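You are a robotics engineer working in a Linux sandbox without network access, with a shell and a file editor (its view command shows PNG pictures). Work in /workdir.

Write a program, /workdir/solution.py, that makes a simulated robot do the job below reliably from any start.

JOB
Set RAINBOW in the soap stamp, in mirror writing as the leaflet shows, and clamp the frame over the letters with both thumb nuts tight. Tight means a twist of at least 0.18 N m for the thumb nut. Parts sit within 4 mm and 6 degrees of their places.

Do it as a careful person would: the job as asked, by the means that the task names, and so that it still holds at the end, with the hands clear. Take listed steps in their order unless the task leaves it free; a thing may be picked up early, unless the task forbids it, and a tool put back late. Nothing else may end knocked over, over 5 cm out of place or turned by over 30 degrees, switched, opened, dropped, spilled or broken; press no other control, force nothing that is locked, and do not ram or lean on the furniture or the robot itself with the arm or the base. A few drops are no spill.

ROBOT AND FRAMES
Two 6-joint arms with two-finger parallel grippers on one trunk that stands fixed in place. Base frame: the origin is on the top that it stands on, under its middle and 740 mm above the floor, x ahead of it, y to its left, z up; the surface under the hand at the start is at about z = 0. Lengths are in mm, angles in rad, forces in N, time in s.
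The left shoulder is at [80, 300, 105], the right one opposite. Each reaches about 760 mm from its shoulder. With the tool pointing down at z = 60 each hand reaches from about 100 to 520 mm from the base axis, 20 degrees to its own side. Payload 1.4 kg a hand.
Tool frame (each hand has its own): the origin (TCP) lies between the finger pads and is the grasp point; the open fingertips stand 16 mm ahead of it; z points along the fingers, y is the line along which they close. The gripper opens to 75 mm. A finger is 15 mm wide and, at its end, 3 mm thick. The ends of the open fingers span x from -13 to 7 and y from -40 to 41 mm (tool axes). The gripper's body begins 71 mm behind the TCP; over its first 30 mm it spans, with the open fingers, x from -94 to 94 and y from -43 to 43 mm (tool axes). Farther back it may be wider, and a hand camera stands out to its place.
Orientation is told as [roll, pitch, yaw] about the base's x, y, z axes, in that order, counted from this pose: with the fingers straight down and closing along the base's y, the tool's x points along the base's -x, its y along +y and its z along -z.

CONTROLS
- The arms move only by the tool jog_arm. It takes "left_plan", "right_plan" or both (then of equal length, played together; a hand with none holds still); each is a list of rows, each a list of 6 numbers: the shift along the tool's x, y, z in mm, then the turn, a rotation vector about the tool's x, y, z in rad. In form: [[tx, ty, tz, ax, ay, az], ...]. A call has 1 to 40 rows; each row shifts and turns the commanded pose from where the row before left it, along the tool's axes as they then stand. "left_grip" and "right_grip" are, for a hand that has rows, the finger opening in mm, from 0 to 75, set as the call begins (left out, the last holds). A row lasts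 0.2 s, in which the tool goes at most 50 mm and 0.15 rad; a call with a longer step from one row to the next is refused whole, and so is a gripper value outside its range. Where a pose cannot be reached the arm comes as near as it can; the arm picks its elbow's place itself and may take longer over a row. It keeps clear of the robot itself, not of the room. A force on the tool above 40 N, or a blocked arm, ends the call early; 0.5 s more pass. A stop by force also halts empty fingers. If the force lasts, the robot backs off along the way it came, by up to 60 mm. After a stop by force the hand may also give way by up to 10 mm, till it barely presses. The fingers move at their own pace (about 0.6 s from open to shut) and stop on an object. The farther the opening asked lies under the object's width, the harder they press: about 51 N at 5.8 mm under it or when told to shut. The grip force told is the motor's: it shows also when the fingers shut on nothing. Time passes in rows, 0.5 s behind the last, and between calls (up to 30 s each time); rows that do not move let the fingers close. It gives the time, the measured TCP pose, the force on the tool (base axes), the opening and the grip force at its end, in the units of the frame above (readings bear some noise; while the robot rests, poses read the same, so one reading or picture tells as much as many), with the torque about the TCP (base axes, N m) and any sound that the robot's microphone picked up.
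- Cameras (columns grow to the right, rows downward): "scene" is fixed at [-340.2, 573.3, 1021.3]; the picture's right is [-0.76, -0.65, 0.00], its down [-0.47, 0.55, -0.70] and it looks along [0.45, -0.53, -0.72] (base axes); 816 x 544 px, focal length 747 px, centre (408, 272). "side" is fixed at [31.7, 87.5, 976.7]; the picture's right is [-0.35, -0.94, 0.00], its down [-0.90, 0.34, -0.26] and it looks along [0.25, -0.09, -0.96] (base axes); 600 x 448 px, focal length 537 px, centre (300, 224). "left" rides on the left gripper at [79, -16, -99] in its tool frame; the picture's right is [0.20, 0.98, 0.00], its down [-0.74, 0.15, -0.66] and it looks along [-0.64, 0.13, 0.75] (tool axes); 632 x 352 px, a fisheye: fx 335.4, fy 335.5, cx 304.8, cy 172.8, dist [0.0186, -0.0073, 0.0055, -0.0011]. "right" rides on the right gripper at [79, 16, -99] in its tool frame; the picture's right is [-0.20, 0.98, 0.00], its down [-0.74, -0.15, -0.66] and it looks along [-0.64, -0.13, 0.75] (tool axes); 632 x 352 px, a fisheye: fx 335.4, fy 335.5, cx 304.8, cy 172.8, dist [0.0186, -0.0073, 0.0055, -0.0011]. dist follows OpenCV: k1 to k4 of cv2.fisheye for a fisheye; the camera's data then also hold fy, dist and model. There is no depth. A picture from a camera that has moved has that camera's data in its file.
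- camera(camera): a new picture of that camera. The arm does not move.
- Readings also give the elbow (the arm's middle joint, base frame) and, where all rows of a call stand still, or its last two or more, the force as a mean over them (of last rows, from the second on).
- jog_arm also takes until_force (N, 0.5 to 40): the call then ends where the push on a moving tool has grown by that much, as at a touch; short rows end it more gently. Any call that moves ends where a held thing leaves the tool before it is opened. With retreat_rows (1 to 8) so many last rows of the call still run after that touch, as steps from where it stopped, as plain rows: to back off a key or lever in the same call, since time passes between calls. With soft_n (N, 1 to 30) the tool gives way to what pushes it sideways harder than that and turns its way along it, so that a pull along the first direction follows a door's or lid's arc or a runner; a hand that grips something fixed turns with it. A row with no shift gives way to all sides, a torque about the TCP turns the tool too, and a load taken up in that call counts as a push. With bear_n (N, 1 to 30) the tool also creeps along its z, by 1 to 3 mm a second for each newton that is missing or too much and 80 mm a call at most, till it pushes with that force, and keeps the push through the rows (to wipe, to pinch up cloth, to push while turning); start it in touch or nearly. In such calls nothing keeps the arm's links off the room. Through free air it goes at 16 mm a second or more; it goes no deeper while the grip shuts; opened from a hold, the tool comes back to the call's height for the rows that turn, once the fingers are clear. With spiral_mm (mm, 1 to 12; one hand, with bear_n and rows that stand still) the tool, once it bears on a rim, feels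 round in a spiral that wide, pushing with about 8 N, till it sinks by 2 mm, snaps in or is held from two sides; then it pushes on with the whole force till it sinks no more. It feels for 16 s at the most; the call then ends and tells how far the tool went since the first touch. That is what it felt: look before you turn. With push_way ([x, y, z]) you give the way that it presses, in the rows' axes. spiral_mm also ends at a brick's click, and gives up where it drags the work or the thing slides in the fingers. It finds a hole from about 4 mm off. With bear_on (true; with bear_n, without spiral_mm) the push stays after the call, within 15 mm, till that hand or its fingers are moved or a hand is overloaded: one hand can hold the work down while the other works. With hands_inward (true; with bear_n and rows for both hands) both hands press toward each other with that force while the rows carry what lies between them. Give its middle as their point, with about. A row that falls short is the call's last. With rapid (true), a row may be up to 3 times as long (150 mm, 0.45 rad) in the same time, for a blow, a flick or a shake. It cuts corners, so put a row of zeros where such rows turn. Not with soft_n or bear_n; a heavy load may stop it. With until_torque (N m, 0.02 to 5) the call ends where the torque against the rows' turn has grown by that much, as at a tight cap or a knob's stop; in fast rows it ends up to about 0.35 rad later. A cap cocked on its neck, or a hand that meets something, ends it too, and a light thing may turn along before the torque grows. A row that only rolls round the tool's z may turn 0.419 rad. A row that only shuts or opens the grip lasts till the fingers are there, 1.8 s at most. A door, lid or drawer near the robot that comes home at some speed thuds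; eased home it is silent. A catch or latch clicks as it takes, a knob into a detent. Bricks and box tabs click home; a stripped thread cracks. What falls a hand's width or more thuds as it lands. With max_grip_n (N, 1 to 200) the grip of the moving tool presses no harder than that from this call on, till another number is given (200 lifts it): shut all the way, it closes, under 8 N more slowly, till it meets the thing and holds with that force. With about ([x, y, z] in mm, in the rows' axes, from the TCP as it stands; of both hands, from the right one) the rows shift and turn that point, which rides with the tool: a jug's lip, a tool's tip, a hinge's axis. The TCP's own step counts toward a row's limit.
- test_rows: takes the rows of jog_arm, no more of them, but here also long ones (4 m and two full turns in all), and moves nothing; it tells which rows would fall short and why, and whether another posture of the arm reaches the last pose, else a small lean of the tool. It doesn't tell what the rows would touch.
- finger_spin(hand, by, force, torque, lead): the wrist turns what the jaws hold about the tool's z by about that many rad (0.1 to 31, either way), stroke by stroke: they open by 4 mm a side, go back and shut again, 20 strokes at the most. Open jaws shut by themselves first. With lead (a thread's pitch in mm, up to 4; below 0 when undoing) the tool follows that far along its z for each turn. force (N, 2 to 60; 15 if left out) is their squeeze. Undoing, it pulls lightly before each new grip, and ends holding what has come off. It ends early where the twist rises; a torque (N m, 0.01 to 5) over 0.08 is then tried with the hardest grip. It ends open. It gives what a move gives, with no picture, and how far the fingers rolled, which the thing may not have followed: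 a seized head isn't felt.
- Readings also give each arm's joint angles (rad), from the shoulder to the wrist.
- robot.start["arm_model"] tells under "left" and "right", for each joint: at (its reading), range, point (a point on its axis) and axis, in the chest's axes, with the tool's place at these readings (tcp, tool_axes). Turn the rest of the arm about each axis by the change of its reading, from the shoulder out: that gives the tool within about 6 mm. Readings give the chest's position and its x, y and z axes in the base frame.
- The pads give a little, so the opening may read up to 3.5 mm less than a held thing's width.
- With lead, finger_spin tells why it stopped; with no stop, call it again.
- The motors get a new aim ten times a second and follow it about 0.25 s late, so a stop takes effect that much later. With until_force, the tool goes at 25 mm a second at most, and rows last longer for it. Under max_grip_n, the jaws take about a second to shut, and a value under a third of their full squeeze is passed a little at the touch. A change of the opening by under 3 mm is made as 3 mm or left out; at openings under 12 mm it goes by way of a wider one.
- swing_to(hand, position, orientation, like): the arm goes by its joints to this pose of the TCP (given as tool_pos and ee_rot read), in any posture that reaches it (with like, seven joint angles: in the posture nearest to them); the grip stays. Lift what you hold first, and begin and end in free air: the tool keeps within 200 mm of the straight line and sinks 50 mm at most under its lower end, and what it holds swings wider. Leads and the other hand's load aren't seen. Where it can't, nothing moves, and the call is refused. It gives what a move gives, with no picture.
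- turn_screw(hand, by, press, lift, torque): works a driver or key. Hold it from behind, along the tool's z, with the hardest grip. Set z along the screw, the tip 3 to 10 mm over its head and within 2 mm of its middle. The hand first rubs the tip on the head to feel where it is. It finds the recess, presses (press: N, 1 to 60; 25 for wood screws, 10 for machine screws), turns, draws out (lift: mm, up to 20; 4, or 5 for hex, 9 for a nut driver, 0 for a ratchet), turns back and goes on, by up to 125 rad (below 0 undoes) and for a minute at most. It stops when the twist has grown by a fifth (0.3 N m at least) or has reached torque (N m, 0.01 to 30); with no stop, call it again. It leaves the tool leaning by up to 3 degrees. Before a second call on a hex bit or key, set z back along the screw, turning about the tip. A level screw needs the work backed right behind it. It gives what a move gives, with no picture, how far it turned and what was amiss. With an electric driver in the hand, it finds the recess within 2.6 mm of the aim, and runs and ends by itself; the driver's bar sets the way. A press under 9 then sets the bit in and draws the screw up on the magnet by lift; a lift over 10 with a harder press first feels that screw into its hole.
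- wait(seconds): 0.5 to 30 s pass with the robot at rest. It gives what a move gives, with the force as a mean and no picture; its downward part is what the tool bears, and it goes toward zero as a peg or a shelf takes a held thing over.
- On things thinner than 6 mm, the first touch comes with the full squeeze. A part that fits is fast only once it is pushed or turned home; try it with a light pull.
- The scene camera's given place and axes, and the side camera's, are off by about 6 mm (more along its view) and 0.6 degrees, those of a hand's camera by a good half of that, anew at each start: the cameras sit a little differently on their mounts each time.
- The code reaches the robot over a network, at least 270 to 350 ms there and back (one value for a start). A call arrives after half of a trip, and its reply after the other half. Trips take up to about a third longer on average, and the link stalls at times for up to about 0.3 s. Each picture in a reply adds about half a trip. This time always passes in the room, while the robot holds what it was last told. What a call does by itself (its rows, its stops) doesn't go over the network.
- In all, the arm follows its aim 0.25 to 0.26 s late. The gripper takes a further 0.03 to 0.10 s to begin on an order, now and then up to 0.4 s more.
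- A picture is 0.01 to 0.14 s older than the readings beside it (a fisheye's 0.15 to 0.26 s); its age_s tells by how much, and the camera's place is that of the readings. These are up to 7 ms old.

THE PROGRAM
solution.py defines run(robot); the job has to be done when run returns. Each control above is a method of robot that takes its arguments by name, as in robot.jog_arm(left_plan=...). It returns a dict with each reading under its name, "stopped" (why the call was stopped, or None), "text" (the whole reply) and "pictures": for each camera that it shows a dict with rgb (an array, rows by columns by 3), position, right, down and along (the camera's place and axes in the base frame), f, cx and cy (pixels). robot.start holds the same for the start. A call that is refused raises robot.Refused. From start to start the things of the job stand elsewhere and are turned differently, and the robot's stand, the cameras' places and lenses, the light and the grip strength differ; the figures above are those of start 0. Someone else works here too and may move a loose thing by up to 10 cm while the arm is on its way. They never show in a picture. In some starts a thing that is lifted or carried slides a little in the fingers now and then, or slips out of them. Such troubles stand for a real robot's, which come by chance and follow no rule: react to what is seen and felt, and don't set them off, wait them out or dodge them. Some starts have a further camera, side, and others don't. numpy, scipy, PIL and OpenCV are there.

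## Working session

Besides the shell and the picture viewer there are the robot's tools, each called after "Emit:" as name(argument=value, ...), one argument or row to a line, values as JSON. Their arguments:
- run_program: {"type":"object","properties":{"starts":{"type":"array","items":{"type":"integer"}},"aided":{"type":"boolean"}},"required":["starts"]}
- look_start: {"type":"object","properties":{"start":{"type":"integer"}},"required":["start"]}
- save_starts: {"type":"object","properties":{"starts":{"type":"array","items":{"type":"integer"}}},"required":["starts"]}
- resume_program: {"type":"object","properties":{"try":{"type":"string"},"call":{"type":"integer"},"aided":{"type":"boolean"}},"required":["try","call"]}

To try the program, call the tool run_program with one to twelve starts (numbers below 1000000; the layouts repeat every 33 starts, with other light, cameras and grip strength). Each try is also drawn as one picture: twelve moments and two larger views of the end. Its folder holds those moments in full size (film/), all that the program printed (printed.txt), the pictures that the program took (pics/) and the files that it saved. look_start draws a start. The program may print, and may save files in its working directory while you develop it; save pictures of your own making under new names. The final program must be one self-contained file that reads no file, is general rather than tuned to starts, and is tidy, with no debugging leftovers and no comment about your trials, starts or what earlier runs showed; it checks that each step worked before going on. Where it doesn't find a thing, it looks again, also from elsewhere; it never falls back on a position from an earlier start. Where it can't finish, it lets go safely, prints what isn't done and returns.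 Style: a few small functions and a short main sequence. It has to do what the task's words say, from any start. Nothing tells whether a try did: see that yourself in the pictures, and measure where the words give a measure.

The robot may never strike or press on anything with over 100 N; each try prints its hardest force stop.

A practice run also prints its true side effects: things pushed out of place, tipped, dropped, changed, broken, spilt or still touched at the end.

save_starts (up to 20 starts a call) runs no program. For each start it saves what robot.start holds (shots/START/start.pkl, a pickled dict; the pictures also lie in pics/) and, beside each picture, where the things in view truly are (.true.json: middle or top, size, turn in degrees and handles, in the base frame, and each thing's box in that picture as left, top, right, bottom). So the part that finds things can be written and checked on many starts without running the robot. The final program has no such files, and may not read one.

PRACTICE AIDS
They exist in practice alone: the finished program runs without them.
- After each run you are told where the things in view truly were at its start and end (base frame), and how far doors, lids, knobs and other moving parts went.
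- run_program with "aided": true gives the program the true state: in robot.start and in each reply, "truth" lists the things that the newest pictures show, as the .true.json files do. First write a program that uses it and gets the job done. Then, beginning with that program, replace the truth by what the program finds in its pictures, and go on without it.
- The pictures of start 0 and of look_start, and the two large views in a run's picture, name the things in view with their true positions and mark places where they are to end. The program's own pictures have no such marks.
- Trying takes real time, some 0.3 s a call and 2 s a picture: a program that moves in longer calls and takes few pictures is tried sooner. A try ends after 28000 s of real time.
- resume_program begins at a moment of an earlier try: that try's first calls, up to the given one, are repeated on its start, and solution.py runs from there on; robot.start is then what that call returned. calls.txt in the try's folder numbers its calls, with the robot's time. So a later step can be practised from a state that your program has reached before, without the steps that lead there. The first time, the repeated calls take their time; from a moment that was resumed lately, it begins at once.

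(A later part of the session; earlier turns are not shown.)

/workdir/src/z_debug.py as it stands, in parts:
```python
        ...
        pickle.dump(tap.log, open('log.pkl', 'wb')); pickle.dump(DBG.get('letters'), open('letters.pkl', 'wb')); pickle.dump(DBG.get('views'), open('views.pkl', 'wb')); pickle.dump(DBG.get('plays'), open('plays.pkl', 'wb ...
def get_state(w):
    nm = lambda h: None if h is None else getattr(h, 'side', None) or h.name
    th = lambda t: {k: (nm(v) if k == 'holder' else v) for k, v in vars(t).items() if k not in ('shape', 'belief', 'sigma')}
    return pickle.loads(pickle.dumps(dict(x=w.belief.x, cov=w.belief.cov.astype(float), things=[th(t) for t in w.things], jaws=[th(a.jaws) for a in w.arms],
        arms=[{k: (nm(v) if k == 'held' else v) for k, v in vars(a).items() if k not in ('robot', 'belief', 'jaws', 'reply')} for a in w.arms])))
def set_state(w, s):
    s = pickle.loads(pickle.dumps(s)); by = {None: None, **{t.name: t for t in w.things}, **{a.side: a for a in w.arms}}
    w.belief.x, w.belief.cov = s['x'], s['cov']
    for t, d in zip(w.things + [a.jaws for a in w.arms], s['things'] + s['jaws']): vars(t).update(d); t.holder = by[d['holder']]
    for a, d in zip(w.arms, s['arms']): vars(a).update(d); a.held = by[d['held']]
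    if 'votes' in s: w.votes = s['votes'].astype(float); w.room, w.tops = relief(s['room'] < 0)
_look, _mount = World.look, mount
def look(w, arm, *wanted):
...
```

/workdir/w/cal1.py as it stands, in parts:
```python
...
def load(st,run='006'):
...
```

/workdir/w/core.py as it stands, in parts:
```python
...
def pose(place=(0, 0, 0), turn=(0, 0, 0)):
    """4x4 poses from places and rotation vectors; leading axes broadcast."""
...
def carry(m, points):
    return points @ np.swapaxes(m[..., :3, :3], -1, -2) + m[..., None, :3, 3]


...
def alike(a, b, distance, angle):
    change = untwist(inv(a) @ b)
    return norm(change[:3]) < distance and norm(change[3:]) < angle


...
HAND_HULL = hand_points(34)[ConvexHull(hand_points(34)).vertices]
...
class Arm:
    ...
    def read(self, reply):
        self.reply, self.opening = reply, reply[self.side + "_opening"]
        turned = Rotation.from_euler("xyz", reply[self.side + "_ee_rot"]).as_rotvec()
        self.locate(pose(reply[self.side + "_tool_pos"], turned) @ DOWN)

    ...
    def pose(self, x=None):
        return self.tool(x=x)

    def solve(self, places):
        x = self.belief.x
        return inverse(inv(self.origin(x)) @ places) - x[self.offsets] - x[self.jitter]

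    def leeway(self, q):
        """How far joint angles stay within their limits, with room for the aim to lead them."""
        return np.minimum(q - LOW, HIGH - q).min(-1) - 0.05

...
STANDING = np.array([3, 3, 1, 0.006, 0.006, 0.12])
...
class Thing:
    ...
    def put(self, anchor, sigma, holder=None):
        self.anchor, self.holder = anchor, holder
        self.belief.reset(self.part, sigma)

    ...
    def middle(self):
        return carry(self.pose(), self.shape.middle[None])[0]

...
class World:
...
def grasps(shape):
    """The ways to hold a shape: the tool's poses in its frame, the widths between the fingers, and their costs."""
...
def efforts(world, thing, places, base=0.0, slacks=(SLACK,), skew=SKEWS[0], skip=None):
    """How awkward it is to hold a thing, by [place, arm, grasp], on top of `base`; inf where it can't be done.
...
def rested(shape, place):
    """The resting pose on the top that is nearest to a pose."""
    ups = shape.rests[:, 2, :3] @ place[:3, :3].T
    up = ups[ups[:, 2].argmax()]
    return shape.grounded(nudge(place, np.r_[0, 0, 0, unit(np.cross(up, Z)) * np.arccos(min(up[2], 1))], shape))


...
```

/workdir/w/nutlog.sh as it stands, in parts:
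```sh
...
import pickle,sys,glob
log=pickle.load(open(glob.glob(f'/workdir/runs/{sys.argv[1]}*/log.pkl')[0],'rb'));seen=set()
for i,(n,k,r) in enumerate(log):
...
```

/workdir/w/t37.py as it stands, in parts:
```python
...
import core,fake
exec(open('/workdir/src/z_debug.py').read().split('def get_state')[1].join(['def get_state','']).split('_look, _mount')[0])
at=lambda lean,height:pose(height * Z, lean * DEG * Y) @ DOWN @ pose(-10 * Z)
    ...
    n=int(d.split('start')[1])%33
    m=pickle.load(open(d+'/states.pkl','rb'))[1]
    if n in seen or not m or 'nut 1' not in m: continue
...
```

```bash
cd /workdir/w; export OMP_NUM_THREADS=1; cat > t38.py <<'EOF'
from lib import *
import core,fake
d=sorted(glob.glob(f'/workdir/runs/059*'))[0]
exec(open('/workdir/src/z_debug.py').read().split('def get_state')[1].join(['def get_state','']).split('_look, _mount')[0])
states,m=pickle.load(open(d+'/states.pkl','rb'))
class R: start=fake.fat(pickle.load(open(d+'/log.pkl','rb'))[0][2])
w=World(R);set_state(w,m['nut 1'][1])
core.note=lambda *a,**k: print(*a,k)
for n,call,side,wanted,s in states:
    if n not in (19,): continue
    set_state(w,s);t=w.nuts[0]
    for th in w.things: print(th.name, th.middle().round(1), th.pose()[:3,2].round(2), th.sure, th.holder and th.holder.name)
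    print(t.pose().round(2))
    if alike(t.pose(), rested(t.shape, t.pose()), 4, 0.13): t.put(rested(t.shape,t.pose()),STANDING); print('rested')
    tools,widths,costs=grasps(t.shape)
    print(len(tools))
    e=efforts(w,t,t.pose()[None],costs,())[0];e2=efforts(w,t,t.pose()[None],costs)[0]
    print(np.isfinite(e).sum(1),np.isfinite(e2).sum(1))
    held=t.pose()@tools
    ok=-held[:,2,2]>0.62
    for g in np.nonzero(ok)[0]:
        h=held[g];lowest=(carry(h,HAND_HULL)[:,2]).min()
        q=w.arms[1].solve(h)
        print(g,'z',h[:3,2].round(2),'y',h[:3,1].round(2),'low',lowest.round(1),'lee',w.arms[1].leeway(q).round(2),e[1,g].round(1),e2[1,g].round(1))
EOF
python t38.py
```

```text
stamp [215.  -89.9  20.3] [-0.01  0.    1.  ] True None
frame [215.7 -90.7  27.2] [0.01 0.   1.  ] True stamp
R [ 214.5 -132.1   31.9] [-0.01  0.04  1.  ] True stamp
A [ 216.1 -119.3   31.9] [-0.01  0.02  1.  ] True stamp
I [ 215.2 -103.9   31.9] [-0.01  0.1   1.  ] True stamp
N [215.9 -94.8  31.8] [-0.01  0.01  1.  ] True stamp
B [214.6 -81.1  31.8] [-0.01 -0.04  1.  ] True stamp
O [214.8 -68.2  31.8] [-0.01  0.02  1.  ] True stamp
W [215.6 -52.6  31.8] [-0.   -0.05  1.  ] True stamp
nut 1 [352.3 239.1  11.2] [0.65 0.25 0.72] True None
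nut 2 [154.4 138.3   5.9] [ 0.02 -0.01  1.  ] True None
rack [313.7 -89.9   5.8] [-0.  0.  1.] False None
[[  0.16   0.74   0.65 348.44]
 [ -0.97  -0.01   0.25 237.64]
 [  0.19  -0.67   0.72   6.94]
 [  0.     0.     0.     1.  ]]
540
[ 0 35] [ 0 22]
12 z [-0.61 -0.41 -0.68] y [ 0.74 -0.01 -0.67] low -5.5 lee -0.33 inf inf
13 z [-0.61 -0.41 -0.68] y [ 0.74 -0.01 -0.67] low -4.5 lee -0.33 inf inf
14 z [-0.65 -0.25 -0.72] y [ 0.74 -0.01 -0.67] low -5.3 lee -0.34 inf inf
15 z [-0.65 -0.25 -0.72] y [ 0.74 -0.01 -0.67] low -4.2 lee -0.35 inf inf
16 z [-0.67 -0.07 -0.74] y [ 0.74 -0.01 -0.67] low -4.9 lee -0.36 inf inf
17 z [-0.67 -0.07 -0.74] y [ 0.74 -0.01 -0.67] low -3.8 lee -0.37 inf inf
18 z [-0.67  0.1  -0.74] y [ 0.74 -0.01 -0.67] low -5.0 lee -0.38 inf inf
19 z [-0.67  0.1  -0.74] y [ 0.74 -0.01 -0.67] low -3.9 lee -0.38 inf inf
20 z [-0.65  0.24 -0.72] y [ 0.74 -0.01 -0.67] low -5.4 lee -0.39 inf inf
21 z [-0.65  0.24 -0.72] y [ 0.74 -0.01 -0.67] low -4.3 lee -0.4 inf inf
22 z [-0.62  0.36 -0.7 ] y [ 0.74 -0.01 -0.67] low -5.6 lee -0.4 inf inf
23 z [-0.62  0.36 -0.7 ] y [ 0.74 -0.01 -0.67] low -4.6 lee -0.4 inf inf
24 z [-0.59  0.47 -0.66] y [ 0.74 -0.01 -0.67] low -15.4 lee -0.4 inf inf
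25 z [-0.59  0.47 -0.66] y [ 0.74 -0.01 -0.67] low -14.4 lee -0.41 inf inf
38 z [-0.39 -0.65 -0.66] y [ 0.64  0.32 -0.69] low -5.8 lee -0.08 inf inf
39 z [-0.39 -0.65 -0.66] y [ 0.64  0.32 -0.69] low -4.8 lee -0.09 inf inf
40 z [-0.47 -0.54 -0.69] y [ 0.64  0.32 -0.69] low -5.6 lee -0.16 inf inf
41 z [-0.47 -0.54 -0.69] y [ 0.64  0.32 -0.69] low -4.6 lee -0.17 inf inf
42 z [-0.57 -0.4  -0.72] y [ 0.64  0.32 -0.69] low -5.2 lee -0.26 inf inf
43 z [-0.57 -0.4  -0.72] y [ 0.64  0.32 -0.69] low -4.2 lee -0.27 inf inf
44 z [-0.65 -0.25 -0.72] y [ 0.64  0.32 -0.69] low -5.2 lee -0.36 inf inf
45 z [-0.65 -0.25 -0.72] y [ 0.64  0.32 -0.69] low -4.1 lee -0.37 inf inf
46 z [-0.71 -0.08 -0.7 ] y [ 0.64  0.32 -0.69] low -5.7 lee -0.46 inf inf
47 z [-0.71 -0.08 -0.7 ] y [ 0.64  0.32 -0.69] low -4.7 lee -0.47 inf inf
48 z [-0.75  0.08 -0.66] y [ 0.64  0.32 -0.69] low -12.7 lee -0.56 inf inf
49 z [-0.75  0.08 -0.66] y [ 0.64  0.32 -0.69] low -11.7 lee -0.57 inf inf
60 z [ 0.1  -0.75 -0.65] y [ 0.47  0.62 -0.63] low -5.1 lee 0.61 inf inf
61 z [ 0.1  -0.75 -0.65] y [ 0.47  0.62 -0.63] low -4.2 lee 0.6 inf inf
62 z [ 0.01 -0.72 -0.69] y [ 0.47  0.62 -0.63] low -5.1 lee 0.48 inf inf
63 z [ 0.01 -0.72 -0.69] y [ 0.47  0.62 -0.63] low -4.0 lee 0.47 inf inf
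64 z [-0.08 -0.68 -0.73] y [ 0.47  0.62 -0.63] low -5.0 lee 0.36 inf inf
65 z [-0.08 -0.68 -0.73] y [ 0.47  0.62 -0.63] low -3.9 lee 0.35 inf inf
66 z [-0.19 -0.63 -0.75] y [ 0.47  0.62 -0.63] low -4.7 lee 0.23 inf inf
67 z [-0.19 -0.63 -0.75] y [ 0.47  0.62 -0.63] low -3.6 lee 0.22 inf inf
68 z [-0.29 -0.57 -0.77] y [ 0.47  0.62 -0.63] low -4.4 lee 0.11 inf inf
69 z [-0.29 -0.57 -0.77] y [ 0.47  0.62 -0.63] low -3.3 lee 0.1 inf inf
70 z [-0.41 -0.49 -0.77] y [ 0.47  0.62 -0.63] low -4.2 lee -0.03 inf inf
71 z [-0.41 -0.49 -0.77] y [ 0.47  0.62 -0.63] low -3.1 lee -0.04 inf inf
72 z [-0.54 -0.37 -0.76] y [ 0.47  0.62 -0.63] low -4.8 lee -0.2 inf inf
73 z [-0.54 -0.37 -0.76] y [ 0.47  0.62 -0.63] low -3.7 lee -0.21 inf inf
74 z [-0.65 -0.25 -0.72] y [ 0.47  0.62 -0.63] low -5.2 lee -0.37 inf inf
75 z [-0.65 -0.25 -0.72] y [ 0.47  0.62 -0.63] low -4.1 lee -0.38 inf inf
76 z [-0.74 -0.11 -0.66] y [ 0.47  0.62 -0.63] low -19.3 lee -0.55 inf inf
77 z [-0.74 -0.11 -0.66] y [ 0.47  0.62 -0.63] low -18.3 lee -0.56 inf inf
90 z [ 0.2  -0.54 -0.82] y [ 0.23  0.84 -0.5 ] low -3.0 lee 0.8 inf inf
91 z [ 0.2  -0.54 -0.82] y [ 0.23  0.84 -0.5 ] low -1.8 lee 0.8 inf inf
92 z [ 0.1  -0.53 -0.84] y [ 0.23  0.84 -0.5 ] low -2.8 lee 0.66 inf inf
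93 z [ 0.1  -0.53 -0.84] y [ 0.23  0.84 -0.5 ] low -1.5 lee 0.65 inf inf
94 z [-0.   -0.51 -0.86] y [ 0.23  0.84 -0.5 ] low -2.5 lee 0.52 inf inf
95 z [-0.   -0.51 -0.86] y [ 0.23  0.84 -0.5 ] low -1.2 lee 0.52 inf inf
96 z [-0.12 -0.48 -0.87] y [ 0.23  0.84 -0.5 ] low -2.1 lee 0.37 inf inf
97 z [-0.12 -0.48 -0.87] y [ 0.23  0.84 -0.5 ] low -0.8 lee 0.36 inf inf
98 z [-0.24 -0.45 -0.86] y [ 0.23  0.84 -0.5 ] low -2.5 lee 0.22 inf inf
99 z [-0.24 -0.45 -0.86] y [ 0.23  0.84 -0.5 ] low -1.2 lee 0.21 inf inf
100 z [-0.36 -0.4  -0.84] y [ 0.23  0.84 -0.5 ] low -3.0 lee 0.05 inf inf
101 z [-0.36 -0.4  -0.84] y [ 0.23  0.84 -0.5 ] low -1.7 lee 0.04 inf inf
102 z [-0.52 -0.33 -0.79] y [ 0.23  0.84 -0.5 ] low -3.4 lee -0.16 inf inf
103 z [-0.52 -0.33 -0.79] y [ 0.23  0.84 -0.5 ] low -2.2 lee -0.17 inf inf
104 z [-0.65 -0.25 -0.72] y [ 0.23  0.84 -0.5 ] low -14.9 lee -0.38 inf inf
105 z [-0.65 -0.25 -0.72] y [ 0.23  0.84 -0.5 ] low -13.8 lee -0.38 inf inf
106 z [-0.77 -0.16 -0.62] y [ 0.23  0.84 -0.5 ] low -31.4 lee -0.62 inf inf
107 z [-0.77 -0.16 -0.62] y [ 0.23  0.84 -0.5 ] low -30.4 lee -0.64 inf inf
120 z [ 0.23 -0.29 -0.93] y [-0.03  0.95 -0.3 ] low 0.4 lee 0.82 inf inf
121 z [ 0.23 -0.29 -0.93] y [-0.03  0.95 -0.3 ] low 1.8 lee 0.81 1.5 1.6
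122 z [ 0.13 -0.29 -0.95] y [-0.03  0.95 -0.3 ] low 0.8 lee 0.69 1.0 1.2
123 z [ 0.13 -0.29 -0.95] y [-0.03  0.95 -0.3 ] low 2.2 lee 0.68 1.3 1.5
124 z [ 0.02 -0.3  -0.95] y [-0.03  0.95 -0.3 ] low 1.1 lee 0.56 1.0 1.2
125 z [ 0.02 -0.3  -0.95] y [-0.03  0.95 -0.3 ] low 2.6 lee 0.55 1.3 1.5
126 z [-0.1  -0.3  -0.95] y [-0.03  0.95 -0.3 ] low 0.7 lee 0.41 1.0 1.4
127 z [-0.1  -0.3  -0.95] y [-0.03  0.95 -0.3 ] low 2.1 lee 0.4 1.3 1.6
128 z [-0.22 -0.3  -0.93] y [-0.03  0.95 -0.3 ] low 0.3 lee 0.26 inf inf
129 z [-0.22 -0.3  -0.93] y [-0.03  0.95 -0.3 ] low 1.7 lee 0.25 1.5 2.8
130 z [-0.35 -0.29 -0.89] y [-0.03  0.95 -0.3 ] low -0.1 lee 0.08 inf inf
131 z [-0.35 -0.29 -0.89] y [-0.03  0.95 -0.3 ] low 1.2 lee 0.08 2.7 inf
132 z [-0.51 -0.27 -0.82] y [-0.03  0.95 -0.3 ] low -0.5 lee -0.14 inf inf
133 z [-0.51 -0.27 -0.82] y [-0.03  0.95 -0.3 ] low 0.8 lee -0.15 inf inf
134 z [-0.65 -0.25 -0.72] y [-0.03  0.95 -0.3 ] low -16.4 lee -0.37 inf inf
135 z [-0.65 -0.25 -0.72] y [-0.03  0.95 -0.3 ] low -15.3 lee -0.38 inf inf
150 z [ 0.19 -0.01 -0.98] y [-0.29  0.96 -0.07] low 4.8 lee 0.72 0.7 0.8
151 z [ 0.19 -0.01 -0.98] y [-0.29  0.96 -0.07] low 6.2 lee 0.71 1.0 1.1
152 z [ 0.09 -0.04 -1.  ] y [-0.29  0.96 -0.07] low 5.1 lee 0.6 0.4 0.6
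153 z [ 0.09 -0.04 -1.  ] y [-0.29  0.96 -0.07] low 6.6 lee 0.6 0.7 0.9
154 z [-0.01 -0.07 -1.  ] y [-0.29  0.96 -0.07] low 5.2 lee 0.49 0.3 0.6
155 z [-0.01 -0.07 -1.  ] y [-0.29  0.96 -0.07] low 6.7 lee 0.48 0.6 0.9
156 z [-0.13 -0.11 -0.99] y [-0.29  0.96 -0.07] low 4.7 lee 0.36 0.6 inf
157 z [-0.13 -0.11 -0.99] y [-0.29  0.96 -0.07] low 6.2 lee 0.35 0.9 inf
158 z [-0.24 -0.14 -0.96] y [-0.29  0.96 -0.07] low 4.3 lee 0.22 0.9 inf
159 z [-0.24 -0.14 -0.96] y [-0.29  0.96 -0.07] low 5.7 lee 0.21 1.2 inf
160 z [-0.37 -0.18 -0.91] y [-0.29  0.96 -0.07] low 3.9 lee 0.06 2.4 inf
161 z [-0.37 -0.18 -0.91] y [-0.29  0.96 -0.07] low 5.3 lee 0.06 2.8 inf
162 z [-0.52 -0.21 -0.83] y [-0.29  0.96 -0.07] low 3.6 lee -0.14 inf inf
163 z [-0.52 -0.21 -0.83] y [-0.29  0.96 -0.07] low 4.9 lee -0.15 inf inf
164 z [-0.65 -0.25 -0.72] y [-0.29  0.96 -0.07] low -8.9 lee -0.35 inf inf
165 z [-0.65 -0.25 -0.72] y [-0.29  0.96 -0.07] low -7.9 lee -0.36 inf inf
180 z [ 0.07  0.24 -0.97] y [-0.51  0.84  0.17] low 2.8 lee 0.51 0.9 1.1
181 z [ 0.07  0.24 -0.97] y [-0.51  0.84  0.17] low 4.2 lee 0.5 1.2 1.4
182 z [-0.02  0.19 -0.98] y [-0.51  0.84  0.17] low 3.1 lee 0.42 0.7 2.5
183 z [-0.02  0.19 -0.98] y [-0.51  0.84  0.17] low 4.6 lee 0.42 1.0 2.2
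184 z [-0.11  0.14 -0.98] y [-0.51  0.84  0.17] low 3.4 lee 0.33 0.7 3.7
185 z [-0.11  0.14 -0.98] y [-0.51  0.84  0.17] low 4.8 lee 0.33 1.0 2.5
186 z [-0.21  0.07 -0.97] y [-0.51  0.84  0.17] low 2.8 lee 0.23 0.8 inf
187 z [-0.21  0.07 -0.97] y [-0.51  0.84  0.17] low 4.3 lee 0.22 1.1 inf
188 z [-0.31  0.01 -0.95] y [-0.51  0.84  0.17] low 2.4 lee 0.12 1.7 inf
189 z [-0.31  0.01 -0.95] y [-0.51  0.84  0.17] low 3.8 lee 0.12 2.0 inf
190 z [-0.42 -0.07 -0.91] y [-0.51  0.84  0.17] low 2.0 lee -0.0 inf inf
191 z [-0.42 -0.07 -0.91] y [-0.51  0.84  0.17] low 3.4 lee -0.01 inf inf
192 z [-0.54 -0.16 -0.82] y [-0.51  0.84  0.17] low 1.7 lee -0.16 inf inf
193 z [-0.54 -0.16 -0.82] y [-0.51  0.84  0.17] low 3.0 lee -0.17 inf inf
194 z [-0.65 -0.25 -0.72] y [-0.51  0.84  0.17] low -13.3 lee -0.33 inf inf
195 z [-0.65 -0.25 -0.72] y [-0.51  0.84  0.17] low -12.2 lee -0.34 inf inf
210 z [-0.09  0.45 -0.89] y [-0.67  0.63  0.39] low -1.2 lee 0.21 inf inf
211 z [-0.09  0.45 -0.89] y [-0.67  0.63  0.39] low 0.1 lee 0.21 inf inf
212 z [-0.17  0.38 -0.91] y [-0.67  0.63  0.39] low -0.9 lee 0.16 inf inf
213 z [-0.17  0.38 -0.91] y [-0.67  0.63  0.39] low 0.4 lee 0.16 inf inf
214 z [-0.25  0.31 -0.92] y [-0.67  0.63  0.39] low -0.6 lee 0.11 inf inf
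215 z [-0.25  0.31 -0.92] y [-0.67  0.63  0.39] low 0.8 lee 0.1 2.4 inf
216 z [-0.33  0.22 -0.92] y [-0.67  0.63  0.39] low -0.7 lee 0.04 inf inf
217 z [-0.33  0.22 -0.92] y [-0.67  0.63  0.39] low 0.7 lee 0.04 2.9 inf
218 z [-0.41  0.13 -0.9 ] y [-0.67  0.63  0.39] low -1.1 lee -0.02 inf inf
219 z [-0.41  0.13 -0.9 ] y [-0.67  0.63  0.39] low 0.2 lee -0.03 inf inf
220 z [-0.49  0.02 -0.87] y [-0.67  0.63  0.39] low -1.6 lee -0.1 inf inf
221 z [-0.49  0.02 -0.87] y [-0.67  0.63  0.39] low -0.2 lee -0.11 inf inf
222 z [-0.58 -0.11 -0.81] y [-0.67  0.63  0.39] low -1.9 lee -0.2 inf inf
223 z [-0.58 -0.11 -0.81] y [-0.67  0.63  0.39] low -0.7 lee -0.21 inf inf
224 z [-0.65 -0.25 -0.72] y [-0.67  0.63  0.39] low -16.8 lee -0.31 inf inf
225 z [-0.65 -0.25 -0.72] y [-0.67  0.63  0.39] low -15.7 lee -0.31 inf inf
240 z [-0.3   0.59 -0.75] y [-0.75  0.34  0.57] low -4.1 lee -0.14 inf inf
241 z [-0.3   0.59 -0.75] y [-0.75  0.34  0.57] low -3.0 lee -0.15 inf inf
242 z [-0.36  0.51 -0.78] y [-0.75  0.34  0.57] low -4.0 lee -0.15 inf inf
243 z [-0.36  0.51 -0.78] y [-0.75  0.34  0.57] low -2.8 lee -0.16 inf inf
244 z [-0.41  0.43 -0.8 ] y [-0.75  0.34  0.57] low -3.8 lee -0.16 inf inf
245 z [-0.41  0.43 -0.8 ] y [-0.75  0.34  0.57] low -2.5 lee -0.17 inf inf
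246 z [-0.47  0.32 -0.82] y [-0.75  0.34  0.57] low -3.4 lee -0.18 inf inf
247 z [-0.47  0.32 -0.82] y [-0.75  0.34  0.57] low -2.2 lee -0.19 inf inf
248 z [-0.53  0.21 -0.82] y [-0.75  0.34  0.57] low -3.2 lee -0.2 inf inf
249 z [-0.53  0.21 -0.82] y [-0.75  0.34  0.57] low -2.0 lee -0.21 inf inf
250 z [-0.58  0.08 -0.81] y [-0.75  0.34  0.57] low -3.7 lee -0.22 inf inf
251 z [-0.58  0.08 -0.81] y [-0.75  0.34  0.57] low -2.5 lee -0.23 inf inf
252 z [-0.62 -0.08 -0.78] y [-0.75  0.34  0.57] low -4.2 lee -0.25 inf inf
253 z [-0.62 -0.08 -0.78] y [-0.75  0.34  0.57] low -3.0 lee -0.26 inf inf
254 z [-0.65 -0.25 -0.72] y [-0.75  0.34  0.57] low -11.5 lee -0.29 inf inf
255 z [-0.65 -0.25 -0.72] y [-0.75  0.34  0.57] low -10.4 lee -0.29 inf inf
256 z [-0.66 -0.4  -0.64] y [-0.75  0.34  0.57] low -27.2 lee -0.32 inf inf
257 z [-0.66 -0.4  -0.64] y [-0.75  0.34  0.57] low -26.2 lee -0.33 inf inf
274 z [-0.59  0.47 -0.66] y [-0.74  0.01  0.67] low -5.6 lee -0.46 inf inf
275 z [-0.59  0.47 -0.66] y [-0.74  0.01  0.67] low -4.6 lee -0.47 inf inf
276 z [-0.62  0.36 -0.7 ] y [-0.74  0.01  0.67] low -5.4 lee -0.43 inf inf
277 z [-0.62  0.36 -0.7 ] y [-0.74  0.01  0.67] low -4.4 lee -0.43 inf inf
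278 z [-0.65  0.24 -0.72] y [-0.74  0.01  0.67] low -5.2 lee -0.39 inf inf
279 z [-0.65  0.24 -0.72] y [-0.74  0.01  0.67] low -4.1 lee -0.4 inf inf
280 z [-0.67  0.1  -0.74] y [-0.74  0.01  0.67] low -4.9 lee -0.36 inf inf
281 z [-0.67  0.1  -0.74] y [-0.74  0.01  0.67] low -3.8 lee -0.37 inf inf
282 z [-0.67 -0.07 -0.74] y [-0.74  0.01  0.67] low -4.9 lee -0.31 inf inf
283 z [-0.67 -0.07 -0.74] y [-0.74  0.01  0.67] low -3.8 lee -0.32 inf inf
284 z [-0.65 -0.25 -0.72] y [-0.74  0.01  0.67] low -5.4 lee -0.27 inf inf
285 z [-0.65 -0.25 -0.72] y [-0.74  0.01  0.67] low -4.3 lee -0.28 inf inf
286 z [-0.61 -0.41 -0.68] y [-0.74  0.01  0.67] low -11.5 lee -0.23 inf inf
287 z [-0.61 -0.41 -0.68] y [-0.74  0.01  0.67] low -10.5 lee -0.24 inf inf
310 z [-0.75  0.08 -0.66] y [-0.64 -0.32  0.69] low -5.8 lee -0.49 inf inf
311 z [-0.75  0.08 -0.66] y [-0.64 -0.32  0.69] low -4.8 lee -0.5 inf inf
312 z [-0.71 -0.08 -0.7 ] y [-0.64 -0.32  0.69] low -5.6 lee -0.37 inf inf
313 z [-0.71 -0.08 -0.7 ] y [-0.64 -0.32  0.69] low -4.5 lee -0.38 inf inf
314 z [-0.65 -0.25 -0.72] y [-0.64 -0.32  0.69] low -5.2 lee -0.27 inf inf
315 z [-0.65 -0.25 -0.72] y [-0.64 -0.32  0.69] low -4.1 lee -0.27 inf inf
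316 z [-0.57 -0.4  -0.72] y [-0.64 -0.32  0.69] low -5.3 lee -0.16 inf inf
317 z [-0.57 -0.4  -0.72] y [-0.64 -0.32  0.69] low -4.2 lee -0.17 inf inf
318 z [-0.47 -0.54 -0.69] y [-0.64 -0.32  0.69] low -5.8 lee -0.06 inf inf
319 z [-0.47 -0.54 -0.69] y [-0.64 -0.32  0.69] low -4.7 lee -0.06 inf inf
320 z [-0.39 -0.65 -0.66] y [-0.64 -0.32  0.69] low -12.1 lee 0.02 inf inf
321 z [-0.39 -0.65 -0.66] y [-0.64 -0.32  0.69] low -11.1 lee 0.02 inf inf
342 z [-0.74 -0.11 -0.66] y [-0.47 -0.62  0.63] low -5.1 lee -0.43 inf inf
343 z [-0.74 -0.11 -0.66] y [-0.47 -0.62  0.63] low -4.1 lee -0.43 inf inf
344 z [-0.65 -0.25 -0.72] y [-0.47 -0.62  0.63] low -5.0 lee -0.27 inf inf
345 z [-0.65 -0.25 -0.72] y [-0.47 -0.62  0.63] low -3.9 lee -0.27 inf inf
346 z [-0.54 -0.37 -0.76] y [-0.47 -0.62  0.63] low -4.7 lee -0.19 inf inf
347 z [-0.54 -0.37 -0.76] y [-0.47 -0.62  0.63] low -3.6 lee -0.19 inf inf
348 z [-0.41 -0.49 -0.77] y [-0.47 -0.62  0.63] low -4.2 lee -0.18 inf inf
349 z [-0.41 -0.49 -0.77] y [-0.47 -0.62  0.63] low -3.1 lee -0.18 inf inf
350 z [-0.29 -0.57 -0.77] y [-0.47 -0.62  0.63] low -4.5 lee -0.18 inf inf
351 z [-0.29 -0.57 -0.77] y [-0.47 -0.62  0.63] low -3.4 lee -0.18 inf inf
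352 z [-0.19 -0.63 -0.75] y [-0.47 -0.62  0.63] low -4.9 lee -0.19 inf inf
353 z [-0.19 -0.63 -0.75] y [-0.47 -0.62  0.63] low -3.8 lee -0.19 inf inf
354 z [-0.08 -0.68 -0.73] y [-0.47 -0.62  0.63] low -5.2 lee -0.2 inf inf
355 z [-0.08 -0.68 -0.73] y [-0.47 -0.62  0.63] low -4.1 lee -0.2 inf inf
356 z [ 0.01 -0.72 -0.69] y [-0.47 -0.62  0.63] low -11.1 lee -0.22 inf inf
357 z [ 0.01 -0.72 -0.69] y [-0.47 -0.62  0.63] low -10.1 lee -0.22 inf inf
358 z [ 0.1  -0.75 -0.65] y [-0.47 -0.62  0.63] low -20.0 lee -0.26 inf inf
359 z [ 0.1  -0.75 -0.65] y [-0.47 -0.62  0.63] low -19.0 lee -0.25 inf inf
372 z [-0.77 -0.16 -0.62] y [-0.23 -0.84  0.5 ] low -3.1 lee -0.57 inf inf
373 z [-0.77 -0.16 -0.62] y [-0.23 -0.84  0.5 ] low -2.2 lee -0.57 inf inf
374 z [-0.65 -0.25 -0.72] y [-0.23 -0.84  0.5 ] low -3.2 lee -0.58 inf inf
375 z [-0.65 -0.25 -0.72] y [-0.23 -0.84  0.5 ] low -2.1 lee -0.58 inf inf
376 z [-0.52 -0.33 -0.79] y [-0.23 -0.84  0.5 ] low -3.1 lee -0.59 inf inf
377 z [-0.52 -0.33 -0.79] y [-0.23 -0.84  0.5 ] low -1.9 lee -0.59 inf inf
378 z [-0.36 -0.4  -0.84] y [-0.23 -0.84  0.5 ] low -2.8 lee -0.61 inf inf
379 z [-0.36 -0.4  -0.84] y [-0.23 -0.84  0.5 ] low -1.5 lee -0.61 inf inf
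380 z [-0.24 -0.45 -0.86] y [-0.23 -0.84  0.5 ] low -2.4 lee -0.64 inf inf
381 z [-0.24 -0.45 -0.86] y [-0.23 -0.84  0.5 ] low -1.1 lee -0.64 inf inf
382 z [-0.12 -0.48 -0.87] y [-0.23 -0.84  0.5 ] low -2.1 lee -0.67 inf inf
383 z [-0.12 -0.48 -0.87] y [-0.23 -0.84  0.5 ] low -0.8 lee -0.67 inf inf
384 z [-0.   -0.51 -0.86] y [-0.23 -0.84  0.5 ] low -2.6 lee -0.71 inf inf
385 z [-0.   -0.51 -0.86] y [-0.23 -0.84  0.5 ] low -1.3 lee -0.71 inf inf
386 z [ 0.1  -0.53 -0.84] y [-0.23 -0.84  0.5 ] low -3.0 lee -0.75 inf inf
387 z [ 0.1  -0.53 -0.84] y [-0.23 -0.84  0.5 ] low -1.7 lee -0.75 inf inf
388 z [ 0.2  -0.54 -0.82] y [-0.23 -0.84  0.5 ] low -3.2 lee -0.8 inf inf
389 z [ 0.2  -0.54 -0.82] y [-0.23 -0.84  0.5 ] low -2.0 lee -0.8 inf inf
404 z [-0.65 -0.25 -0.72] y [ 0.03 -0.95  0.3 ] low -0.0 lee -0.95 inf inf
405 z [-0.65 -0.25 -0.72] y [ 0.03 -0.95  0.3 ] low 1.0 lee -0.95 inf inf
406 z [-0.51 -0.27 -0.82] y [ 0.03 -0.95  0.3 ] low -0.1 lee -1.0 inf inf
407 z [-0.51 -0.27 -0.82] y [ 0.03 -0.95  0.3 ] low 1.2 lee -1.0 inf inf
408 z [-0.35 -0.29 -0.89] y [ 0.03 -0.95  0.3 ] low 0.1 lee -1.05 inf inf
409 z [-0.35 -0.29 -0.89] y [ 0.03 -0.95  0.3 ] low 1.5 lee -1.05 inf inf
410 z [-0.22 -0.3  -0.93] y [ 0.03 -0.95  0.3 ] low 0.4 lee -1.09 inf inf
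411 z [-0.22 -0.3  -0.93] y [ 0.03 -0.95  0.3 ] low 1.8 lee -1.09 inf inf
412 z [-0.1  -0.3  -0.95] y [ 0.03 -0.95  0.3 ] low 0.8 lee -1.13 inf inf
413 z [-0.1  -0.3  -0.95] y [ 0.03 -0.95  0.3 ] low 2.2 lee -1.13 inf inf
414 z [ 0.02 -0.3  -0.95] y [ 0.03 -0.95  0.3 ] low 1.1 lee -1.08 inf inf
415 z [ 0.02 -0.3  -0.95] y [ 0.03 -0.95  0.3 ] low 2.5 lee -1.08 inf inf
416 z [ 0.13 -0.29 -0.95] y [ 0.03 -0.95  0.3 ] low 0.7 lee -1.03 inf inf
417 z [ 0.13 -0.29 -0.95] y [ 0.03 -0.95  0.3 ] low 2.1 lee -1.04 inf inf
418 z [ 0.23 -0.29 -0.93] y [ 0.03 -0.95  0.3 ] low 0.3 lee -0.99 inf inf
419 z [ 0.23 -0.29 -0.93] y [ 0.03 -0.95  0.3 ] low 1.7 lee -0.99 inf inf
434 z [-0.65 -0.25 -0.72] y [ 0.29 -0.96  0.07] low 4.2 lee -0.93 inf inf
435 z [-0.65 -0.25 -0.72] y [ 0.29 -0.96  0.07] low 5.2 lee -0.93 inf inf
436 z [-0.52 -0.21 -0.83] y [ 0.29 -0.96  0.07] low 4.1 lee -0.86 inf inf
437 z [-0.52 -0.21 -0.83] y [ 0.29 -0.96  0.07] low 5.3 lee -0.87 inf inf
438 z [-0.37 -0.18 -0.91] y [ 0.29 -0.96  0.07] low 4.2 lee -0.79 inf inf
439 z [-0.37 -0.18 -0.91] y [ 0.29 -0.96  0.07] low 5.6 lee -0.8 inf inf
440 z [-0.24 -0.14 -0.96] y [ 0.29 -0.96  0.07] low 4.5 lee -0.74 inf inf
441 z [-0.24 -0.14 -0.96] y [ 0.29 -0.96  0.07] low 5.9 lee -0.74 inf inf
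442 z [-0.13 -0.11 -0.99] y [ 0.29 -0.96  0.07] low 4.8 lee -0.69 inf inf
443 z [-0.13 -0.11 -0.99] y [ 0.29 -0.96  0.07] low 6.3 lee -0.69 inf inf
444 z [-0.01 -0.07 -1.  ] y [ 0.29 -0.96  0.07] low 5.3 lee -0.64 inf inf
445 z [-0.01 -0.07 -1.  ] y [ 0.29 -0.96  0.07] low 6.8 lee -0.64 inf inf
446 z [ 0.09 -0.04 -1.  ] y [ 0.29 -0.96  0.07] low 5.1 lee -0.6 inf inf
447 z [ 0.09 -0.04 -1.  ] y [ 0.29 -0.96  0.07] low 6.5 lee -0.6 inf inf
448 z [ 0.19 -0.01 -0.98] y [ 0.29 -0.96  0.07] low 4.6 lee -0.56 inf inf
449 z [ 0.19 -0.01 -0.98] y [ 0.29 -0.96  0.07] low 6.1 lee -0.56 inf inf
464 z [-0.65 -0.25 -0.72] y [ 0.51 -0.84 -0.17] low 2.2 lee -0.56 inf inf
465 z [-0.65 -0.25 -0.72] y [ 0.51 -0.84 -0.17] low 3.3 lee -0.56 inf inf
466 z [-0.54 -0.16 -0.82] y [ 0.51 -0.84 -0.17] low 2.2 lee -0.48 inf inf
467 z [-0.54 -0.16 -0.82] y [ 0.51 -0.84 -0.17] low 3.4 lee -0.48 inf inf
468 z [-0.42 -0.07 -0.91] y [ 0.51 -0.84 -0.17] low 2.3 lee -0.4 inf inf
469 z [-0.42 -0.07 -0.91] y [ 0.51 -0.84 -0.17] low 3.7 lee -0.4 inf inf
470 z [-0.31  0.01 -0.95] y [ 0.51 -0.84 -0.17] low 2.6 lee -0.34 inf inf
471 z [-0.31  0.01 -0.95] y [ 0.51 -0.84 -0.17] low 4.0 lee -0.34 inf inf
472 z [-0.21  0.07 -0.97] y [ 0.51 -0.84 -0.17] low 2.9 lee -0.29 inf inf
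473 z [-0.21  0.07 -0.97] y [ 0.51 -0.84 -0.17] low 4.4 lee -0.29 inf inf
474 z [-0.11  0.14 -0.98] y [ 0.51 -0.84 -0.17] low 3.4 lee -0.24 inf inf
475 z [-0.11  0.14 -0.98] y [ 0.51 -0.84 -0.17] low 4.9 lee -0.24 inf inf
476 z [-0.02  0.19 -0.98] y [ 0.51 -0.84 -0.17] low 3.1 lee -0.2 inf inf
477 z [-0.02  0.19 -0.98] y [ 0.51 -0.84 -0.17] low 4.5 lee -0.2 inf inf
478 z [ 0.07  0.24 -0.97] y [ 0.51 -0.84 -0.17] low 2.6 lee -0.16 inf inf
479 z [ 0.07  0.24 -0.97] y [ 0.51 -0.84 -0.17] low 4.1 lee -0.16 inf inf
494 z [-0.65 -0.25 -0.72] y [ 0.67 -0.63 -0.39] low -1.6 lee -0.31 inf inf
495 z [-0.65 -0.25 -0.72] y [ 0.67 -0.63 -0.39] low -0.5 lee -0.32 inf inf
496 z [-0.58 -0.11 -0.81] y [ 0.67 -0.63 -0.39] low -1.6 lee -0.19 inf inf
497 z [-0.58 -0.11 -0.81] y [ 0.67 -0.63 -0.39] low -0.3 lee -0.19 inf inf
498 z [-0.49  0.02 -0.87] y [ 0.67 -0.63 -0.39] low -1.3 lee -0.07 inf inf
499 z [-0.49  0.02 -0.87] y [ 0.67 -0.63 -0.39] low -0.0 lee -0.08 inf inf
500 z [-0.41  0.13 -0.9 ] y [ 0.67 -0.63 -0.39] low -1.0 lee 0.02 inf inf
501 z [-0.41  0.13 -0.9 ] y [ 0.67 -0.63 -0.39] low 0.4 lee 0.01 inf inf
502 z [-0.33  0.22 -0.92] y [ 0.67 -0.63 -0.39] low -0.6 lee 0.08 inf inf
503 z [-0.33  0.22 -0.92] y [ 0.67 -0.63 -0.39] low 0.8 lee 0.08 2.7 3.0
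504 z [-0.25  0.31 -0.92] y [ 0.67 -0.63 -0.39] low -0.6 lee 0.12 inf inf
505 z [-0.25  0.31 -0.92] y [ 0.67 -0.63 -0.39] low 0.7 lee 0.12 2.4 2.6
506 z [-0.17  0.38 -0.91] y [ 0.67 -0.63 -0.39] low -1.1 lee 0.16 inf inf
507 z [-0.17  0.38 -0.91] y [ 0.67 -0.63 -0.39] low 0.3 lee 0.16 inf inf
508 z [-0.09  0.45 -0.89] y [ 0.67 -0.63 -0.39] low -1.4 lee 0.2 inf inf
509 z [-0.09  0.45 -0.89] y [ 0.67 -0.63 -0.39] low -0.1 lee 0.2 inf inf
522 z [-0.66 -0.4  -0.64] y [ 0.75 -0.34 -0.57] low -4.2 lee -0.39 inf inf
523 z [-0.66 -0.4  -0.64] y [ 0.75 -0.34 -0.57] low -3.2 lee -0.4 inf inf
524 z [-0.65 -0.25 -0.72] y [ 0.75 -0.34 -0.57] low -4.2 lee -0.33 inf inf
525 z [-0.65 -0.25 -0.72] y [ 0.75 -0.34 -0.57] low -3.1 lee -0.33 inf inf
526 z [-0.62 -0.08 -0.78] y [ 0.75 -0.34 -0.57] low -4.0 lee -0.27 inf inf
527 z [-0.62 -0.08 -0.78] y [ 0.75 -0.34 -0.57] low -2.8 lee -0.27 inf inf
528 z [-0.58  0.08 -0.81] y [ 0.75 -0.34 -0.57] low -3.6 lee -0.21 inf inf
529 z [-0.58  0.08 -0.81] y [ 0.75 -0.34 -0.57] low -2.4 lee -0.22 inf inf
530 z [-0.53  0.21 -0.82] y [ 0.75 -0.34 -0.57] low -3.2 lee -0.17 inf inf
531 z [-0.53  0.21 -0.82] y [ 0.75 -0.34 -0.57] low -2.0 lee -0.18 inf inf
532 z [-0.47  0.32 -0.82] y [ 0.75 -0.34 -0.57] low -3.5 lee -0.14 inf inf
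533 z [-0.47  0.32 -0.82] y [ 0.75 -0.34 -0.57] low -2.3 lee -0.15 inf inf
534 z [-0.41  0.43 -0.8 ] y [ 0.75 -0.34 -0.57] low -3.9 lee -0.11 inf inf
535 z [-0.41  0.43 -0.8 ] y [ 0.75 -0.34 -0.57] low -2.7 lee -0.12 inf inf
536 z [-0.36  0.51 -0.78] y [ 0.75 -0.34 -0.57] low -4.2 lee -0.09 inf inf
537 z [-0.36  0.51 -0.78] y [ 0.75 -0.34 -0.57] low -3.0 lee -0.09 inf inf
538 z [-0.3   0.59 -0.75] y [ 0.75 -0.34 -0.57] low -4.4 lee -0.07 inf inf
539 z [-0.3   0.59 -0.75] y [ 0.75 -0.34 -0.57] low -3.3 lee -0.07 inf inf
```

```bash
cd /workdir/w; export OMP_NUM_THREADS=1; cat > t38.py <<'EOF'
from lib import *
import core,fake
d=sorted(glob.glob(f'/workdir/runs/059*'))[0]
exec(open('/workdir/src/z_debug.py').read().split('def get_state')[1].join(['def get_state','']).split('_look, _mount')[0])
states,m=pickle.load(open(d+'/states.pkl','rb'))
class R: start=fake.fat(pickle.load(open(d+'/log.pkl','rb'))[0][2])
w=World(R);set_state(w,m['nut 1'][1])
core.note=lambda *a,**k: print(*a,k)
for n,call,side,wanted,s in states:
    if n<15: continue
    set_state(w,s);t=w.nuts[0]
    print(n,t.middle().round(1),t.pose()[:3,2].round(2),end=' ')
    if alike(t.pose(), rested(t.shape, t.pose()), 4, 0.13): t.put(rested(t.shape,t.pose()),STANDING); print('rested',end=' ')
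    tools,widths,costs=grasps(t.shape)
    e=efforts(w,t,t.pose()[None],costs,())[0];e2=efforts(w,t,t.pose()[None],costs)[0]
    print(np.isfinite(e).sum(1),np.isfinite(e2).sum(1))
    if n==15:
      held=t.pose()@tools
      ok=-held[:,2,2]>0.62
      for g in np.nonzero(ok)[0][::2]:
        h=held[g];lowest=(carry(h,HAND_HULL)[:,2]).min()
        q=w.arms[1].solve(h)
        if lowest>0: print(g,'z',h[:3,2].round(2),'y',h[:3,1].round(2),'low',lowest.round(1),'lee',w.arms[1].leeway(q).round(2),q.round(1),e[1,g].round(1),e2[1,g].round(1))
EOF
python t38.py; grep -n "def search" -A48 ../src/c_view.py
```

```text
15 [351.9 239.5  12.5] [0.99 0.11 0.  ] rested [0 0] [0 0]
24 z [-0.74 -0.08 -0.67] y [ 0.11 -0.99  0.  ] low 4.7 lee -0.99 [-0.1  0.9  1.2  1.9  0.2  3. ] inf inf
26 z [-0.66 -0.07 -0.74] y [ 0.11 -0.99  0.  ] low 5.2 lee -0.97 [-0.1  0.7  1.4  1.8  0.2  3. ] inf inf
28 z [-0.58 -0.07 -0.81] y [ 0.11 -0.99  0.  ] low 5.2 lee -0.94 [-0.1  0.6  1.5  1.7  0.2  2.9] inf inf
270 z [-0.58 -0.07 -0.81] y [-0.11  0.99 -0.  ] low 4.7 lee -0.25 [-0.1  1.   1.1  1.7  0.1 -0.2] inf inf
16 [351.1 239.4  12.5] [0.98 0.22 0.  ] rested [0 0] [0 0]
17 [350.7 239.7  12.5] [ 0.99  0.17 -0.  ] rested [0 0] [0 0]
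18 [351.5 238.7  12.5] [ 0.99  0.16 -0.  ] rested [0 0] [0 0]
19 [352.3 239.1  11.2] [0.65 0.25 0.72] [ 0 35] [ 0 22]
20 [351.3 239.2  12.5] [ 0.98  0.2  -0.  ] rested [0 0] [0 0]
21 [350.9 239.2  12.5] [ 0.98  0.18 -0.  ] rested [0 0] [0 0]
22 [350.4 239.   12.5] [ 0.99  0.11 -0.  ] rested [0 0] [0 0]
23 [350.4 239.3  12.5] [ 0.99  0.17 -0.  ] rested [0 0] [0 0]
24 [351.  239.8  12.5] [ 0.99  0.15 -0.  ] rested [0 0] [0 0]
196:def search(view, camera, shape, spots):
197-    """The best fitting poses of a shape over the given spots of the top, with their worth. Small parts may lean."""
198-    to_camera, found, tilted = inv(camera), [], []
199-    shows = cv2.blur(view.maps[COLOURS.index(shape.colour)], (int(shape.step * 3),) * 2) > 0.4
200-    shows &= cv2.blur(view.bare, (int(shape.radius + 60),) * 2) > 0.15
201-    row, column, clear = view.pixels(carry(to_camera, spots + Z * shape.middle[2]))
202-    spots = spots[shows[row, column] & clear]
203-    if len(spots) < 3:
204-        return found
205-    poses = resting(shape, spots, 500 * int(np.clip(len(spots) / 20, 3, 12)))
206-    fit, share = np.hstack([match(view, shape, to_camera @ some) for some in np.split(poses, len(poses) // 500)])
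207-    worth = fit * np.sqrt(share)
208-    poses = poses[np.argsort(-worth)][:(worth > 0.25).sum()]
209-    steps = shape.step * np.array([1, 1, 0, 0, 0, 1.5 / shape.radius])
210-    while len(poses) and len(found) < 6:
211-        middles, upright = carry(poses, shape.middle[None])[:, 0], poses[:, 2, 2] > 0.9
212-        close = (norm(middles - middles[0], axis=1) < max(25, shape.radius * 0.4)) & (upright == upright[0])
213-        place, worth = climb(view, shape, poses[close][:200], lambda m, six: nudge(m, six * steps, shape), to_camera)
214-        found.append((place, worth))
215-        if len(shape.rests) > 1 and worth > (0.42 if upright[0] else 0.48):
216-            tilted.append(leaning(view, to_camera, shape, place))
217-        poses = poses[~close]
218-    return sorted(found + tilted, key=lambda item: -item[1])
219-
220-
221-def visible_edges(view, shape, place, height):
222-    """Points and tangents of the edges that show with the shape at this place in the camera's frame.
223-    height(points) tells how far its points lie over the top, which hides the lowest edges."""
224-    eye = inv(place)[:3, 3]
225-    points, tangents = shape.edges[:, 0], shape.edges[:, 1]
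226-    keep = showing(shape.edges, eye) & (height(points) > 2.5) & view.pixels(carry(place, points))[2]
227-    for solid in shape.solids:
228-        keep &= first_hit(solid + (0, 0, 0, 0.8), eye, points - eye) > 1
229-    return points[keep], tangents[keep]
230-
231-
232-def edge_offsets(view, at, across, reach):
233-    """How far from each pixel, along its normal, the nearest clear edge lies, and how strong it is."""
234-    offsets = np.arange(-reach - 1.5, reach + 1.6, 0.5)
235-    along = np.multiply.outer([-1.2, 0, 1.2], across[:, ::-1] * (1, -1))
236-    strips = view.sample(at[:, None, None] + offsets[:, None, None] * across[:, None, None]
237-                         + along.swapaxes(0, 1)[:, None])
238-    level = strips.mean(2) @ CONTRASTS
239-    slope = level[:, 3:-1] - level[:, 1:-3] + (level[:, 4:] - level[:, :-4]) / 2
240-    strength = norm(slope, axis=-1) / np.sqrt(level[:, 2:-2, 0] + 30)
241-    before, here, after, offsets = strength[:, :-2], strength[:, 1:-1], strength[:, 2:], offsets[3:-3]
242-    peak = here * ((here >= before) & (here > after))
243-    best = np.arange(len(at)), (np.minimum(peak, 3 + peak / 5) * np.exp(-(offsets / reach) ** 2)).argmax(1)
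244-    fine = (before - after)[best] / ((before + after - 2 * here)[best] - 1e-9)
```

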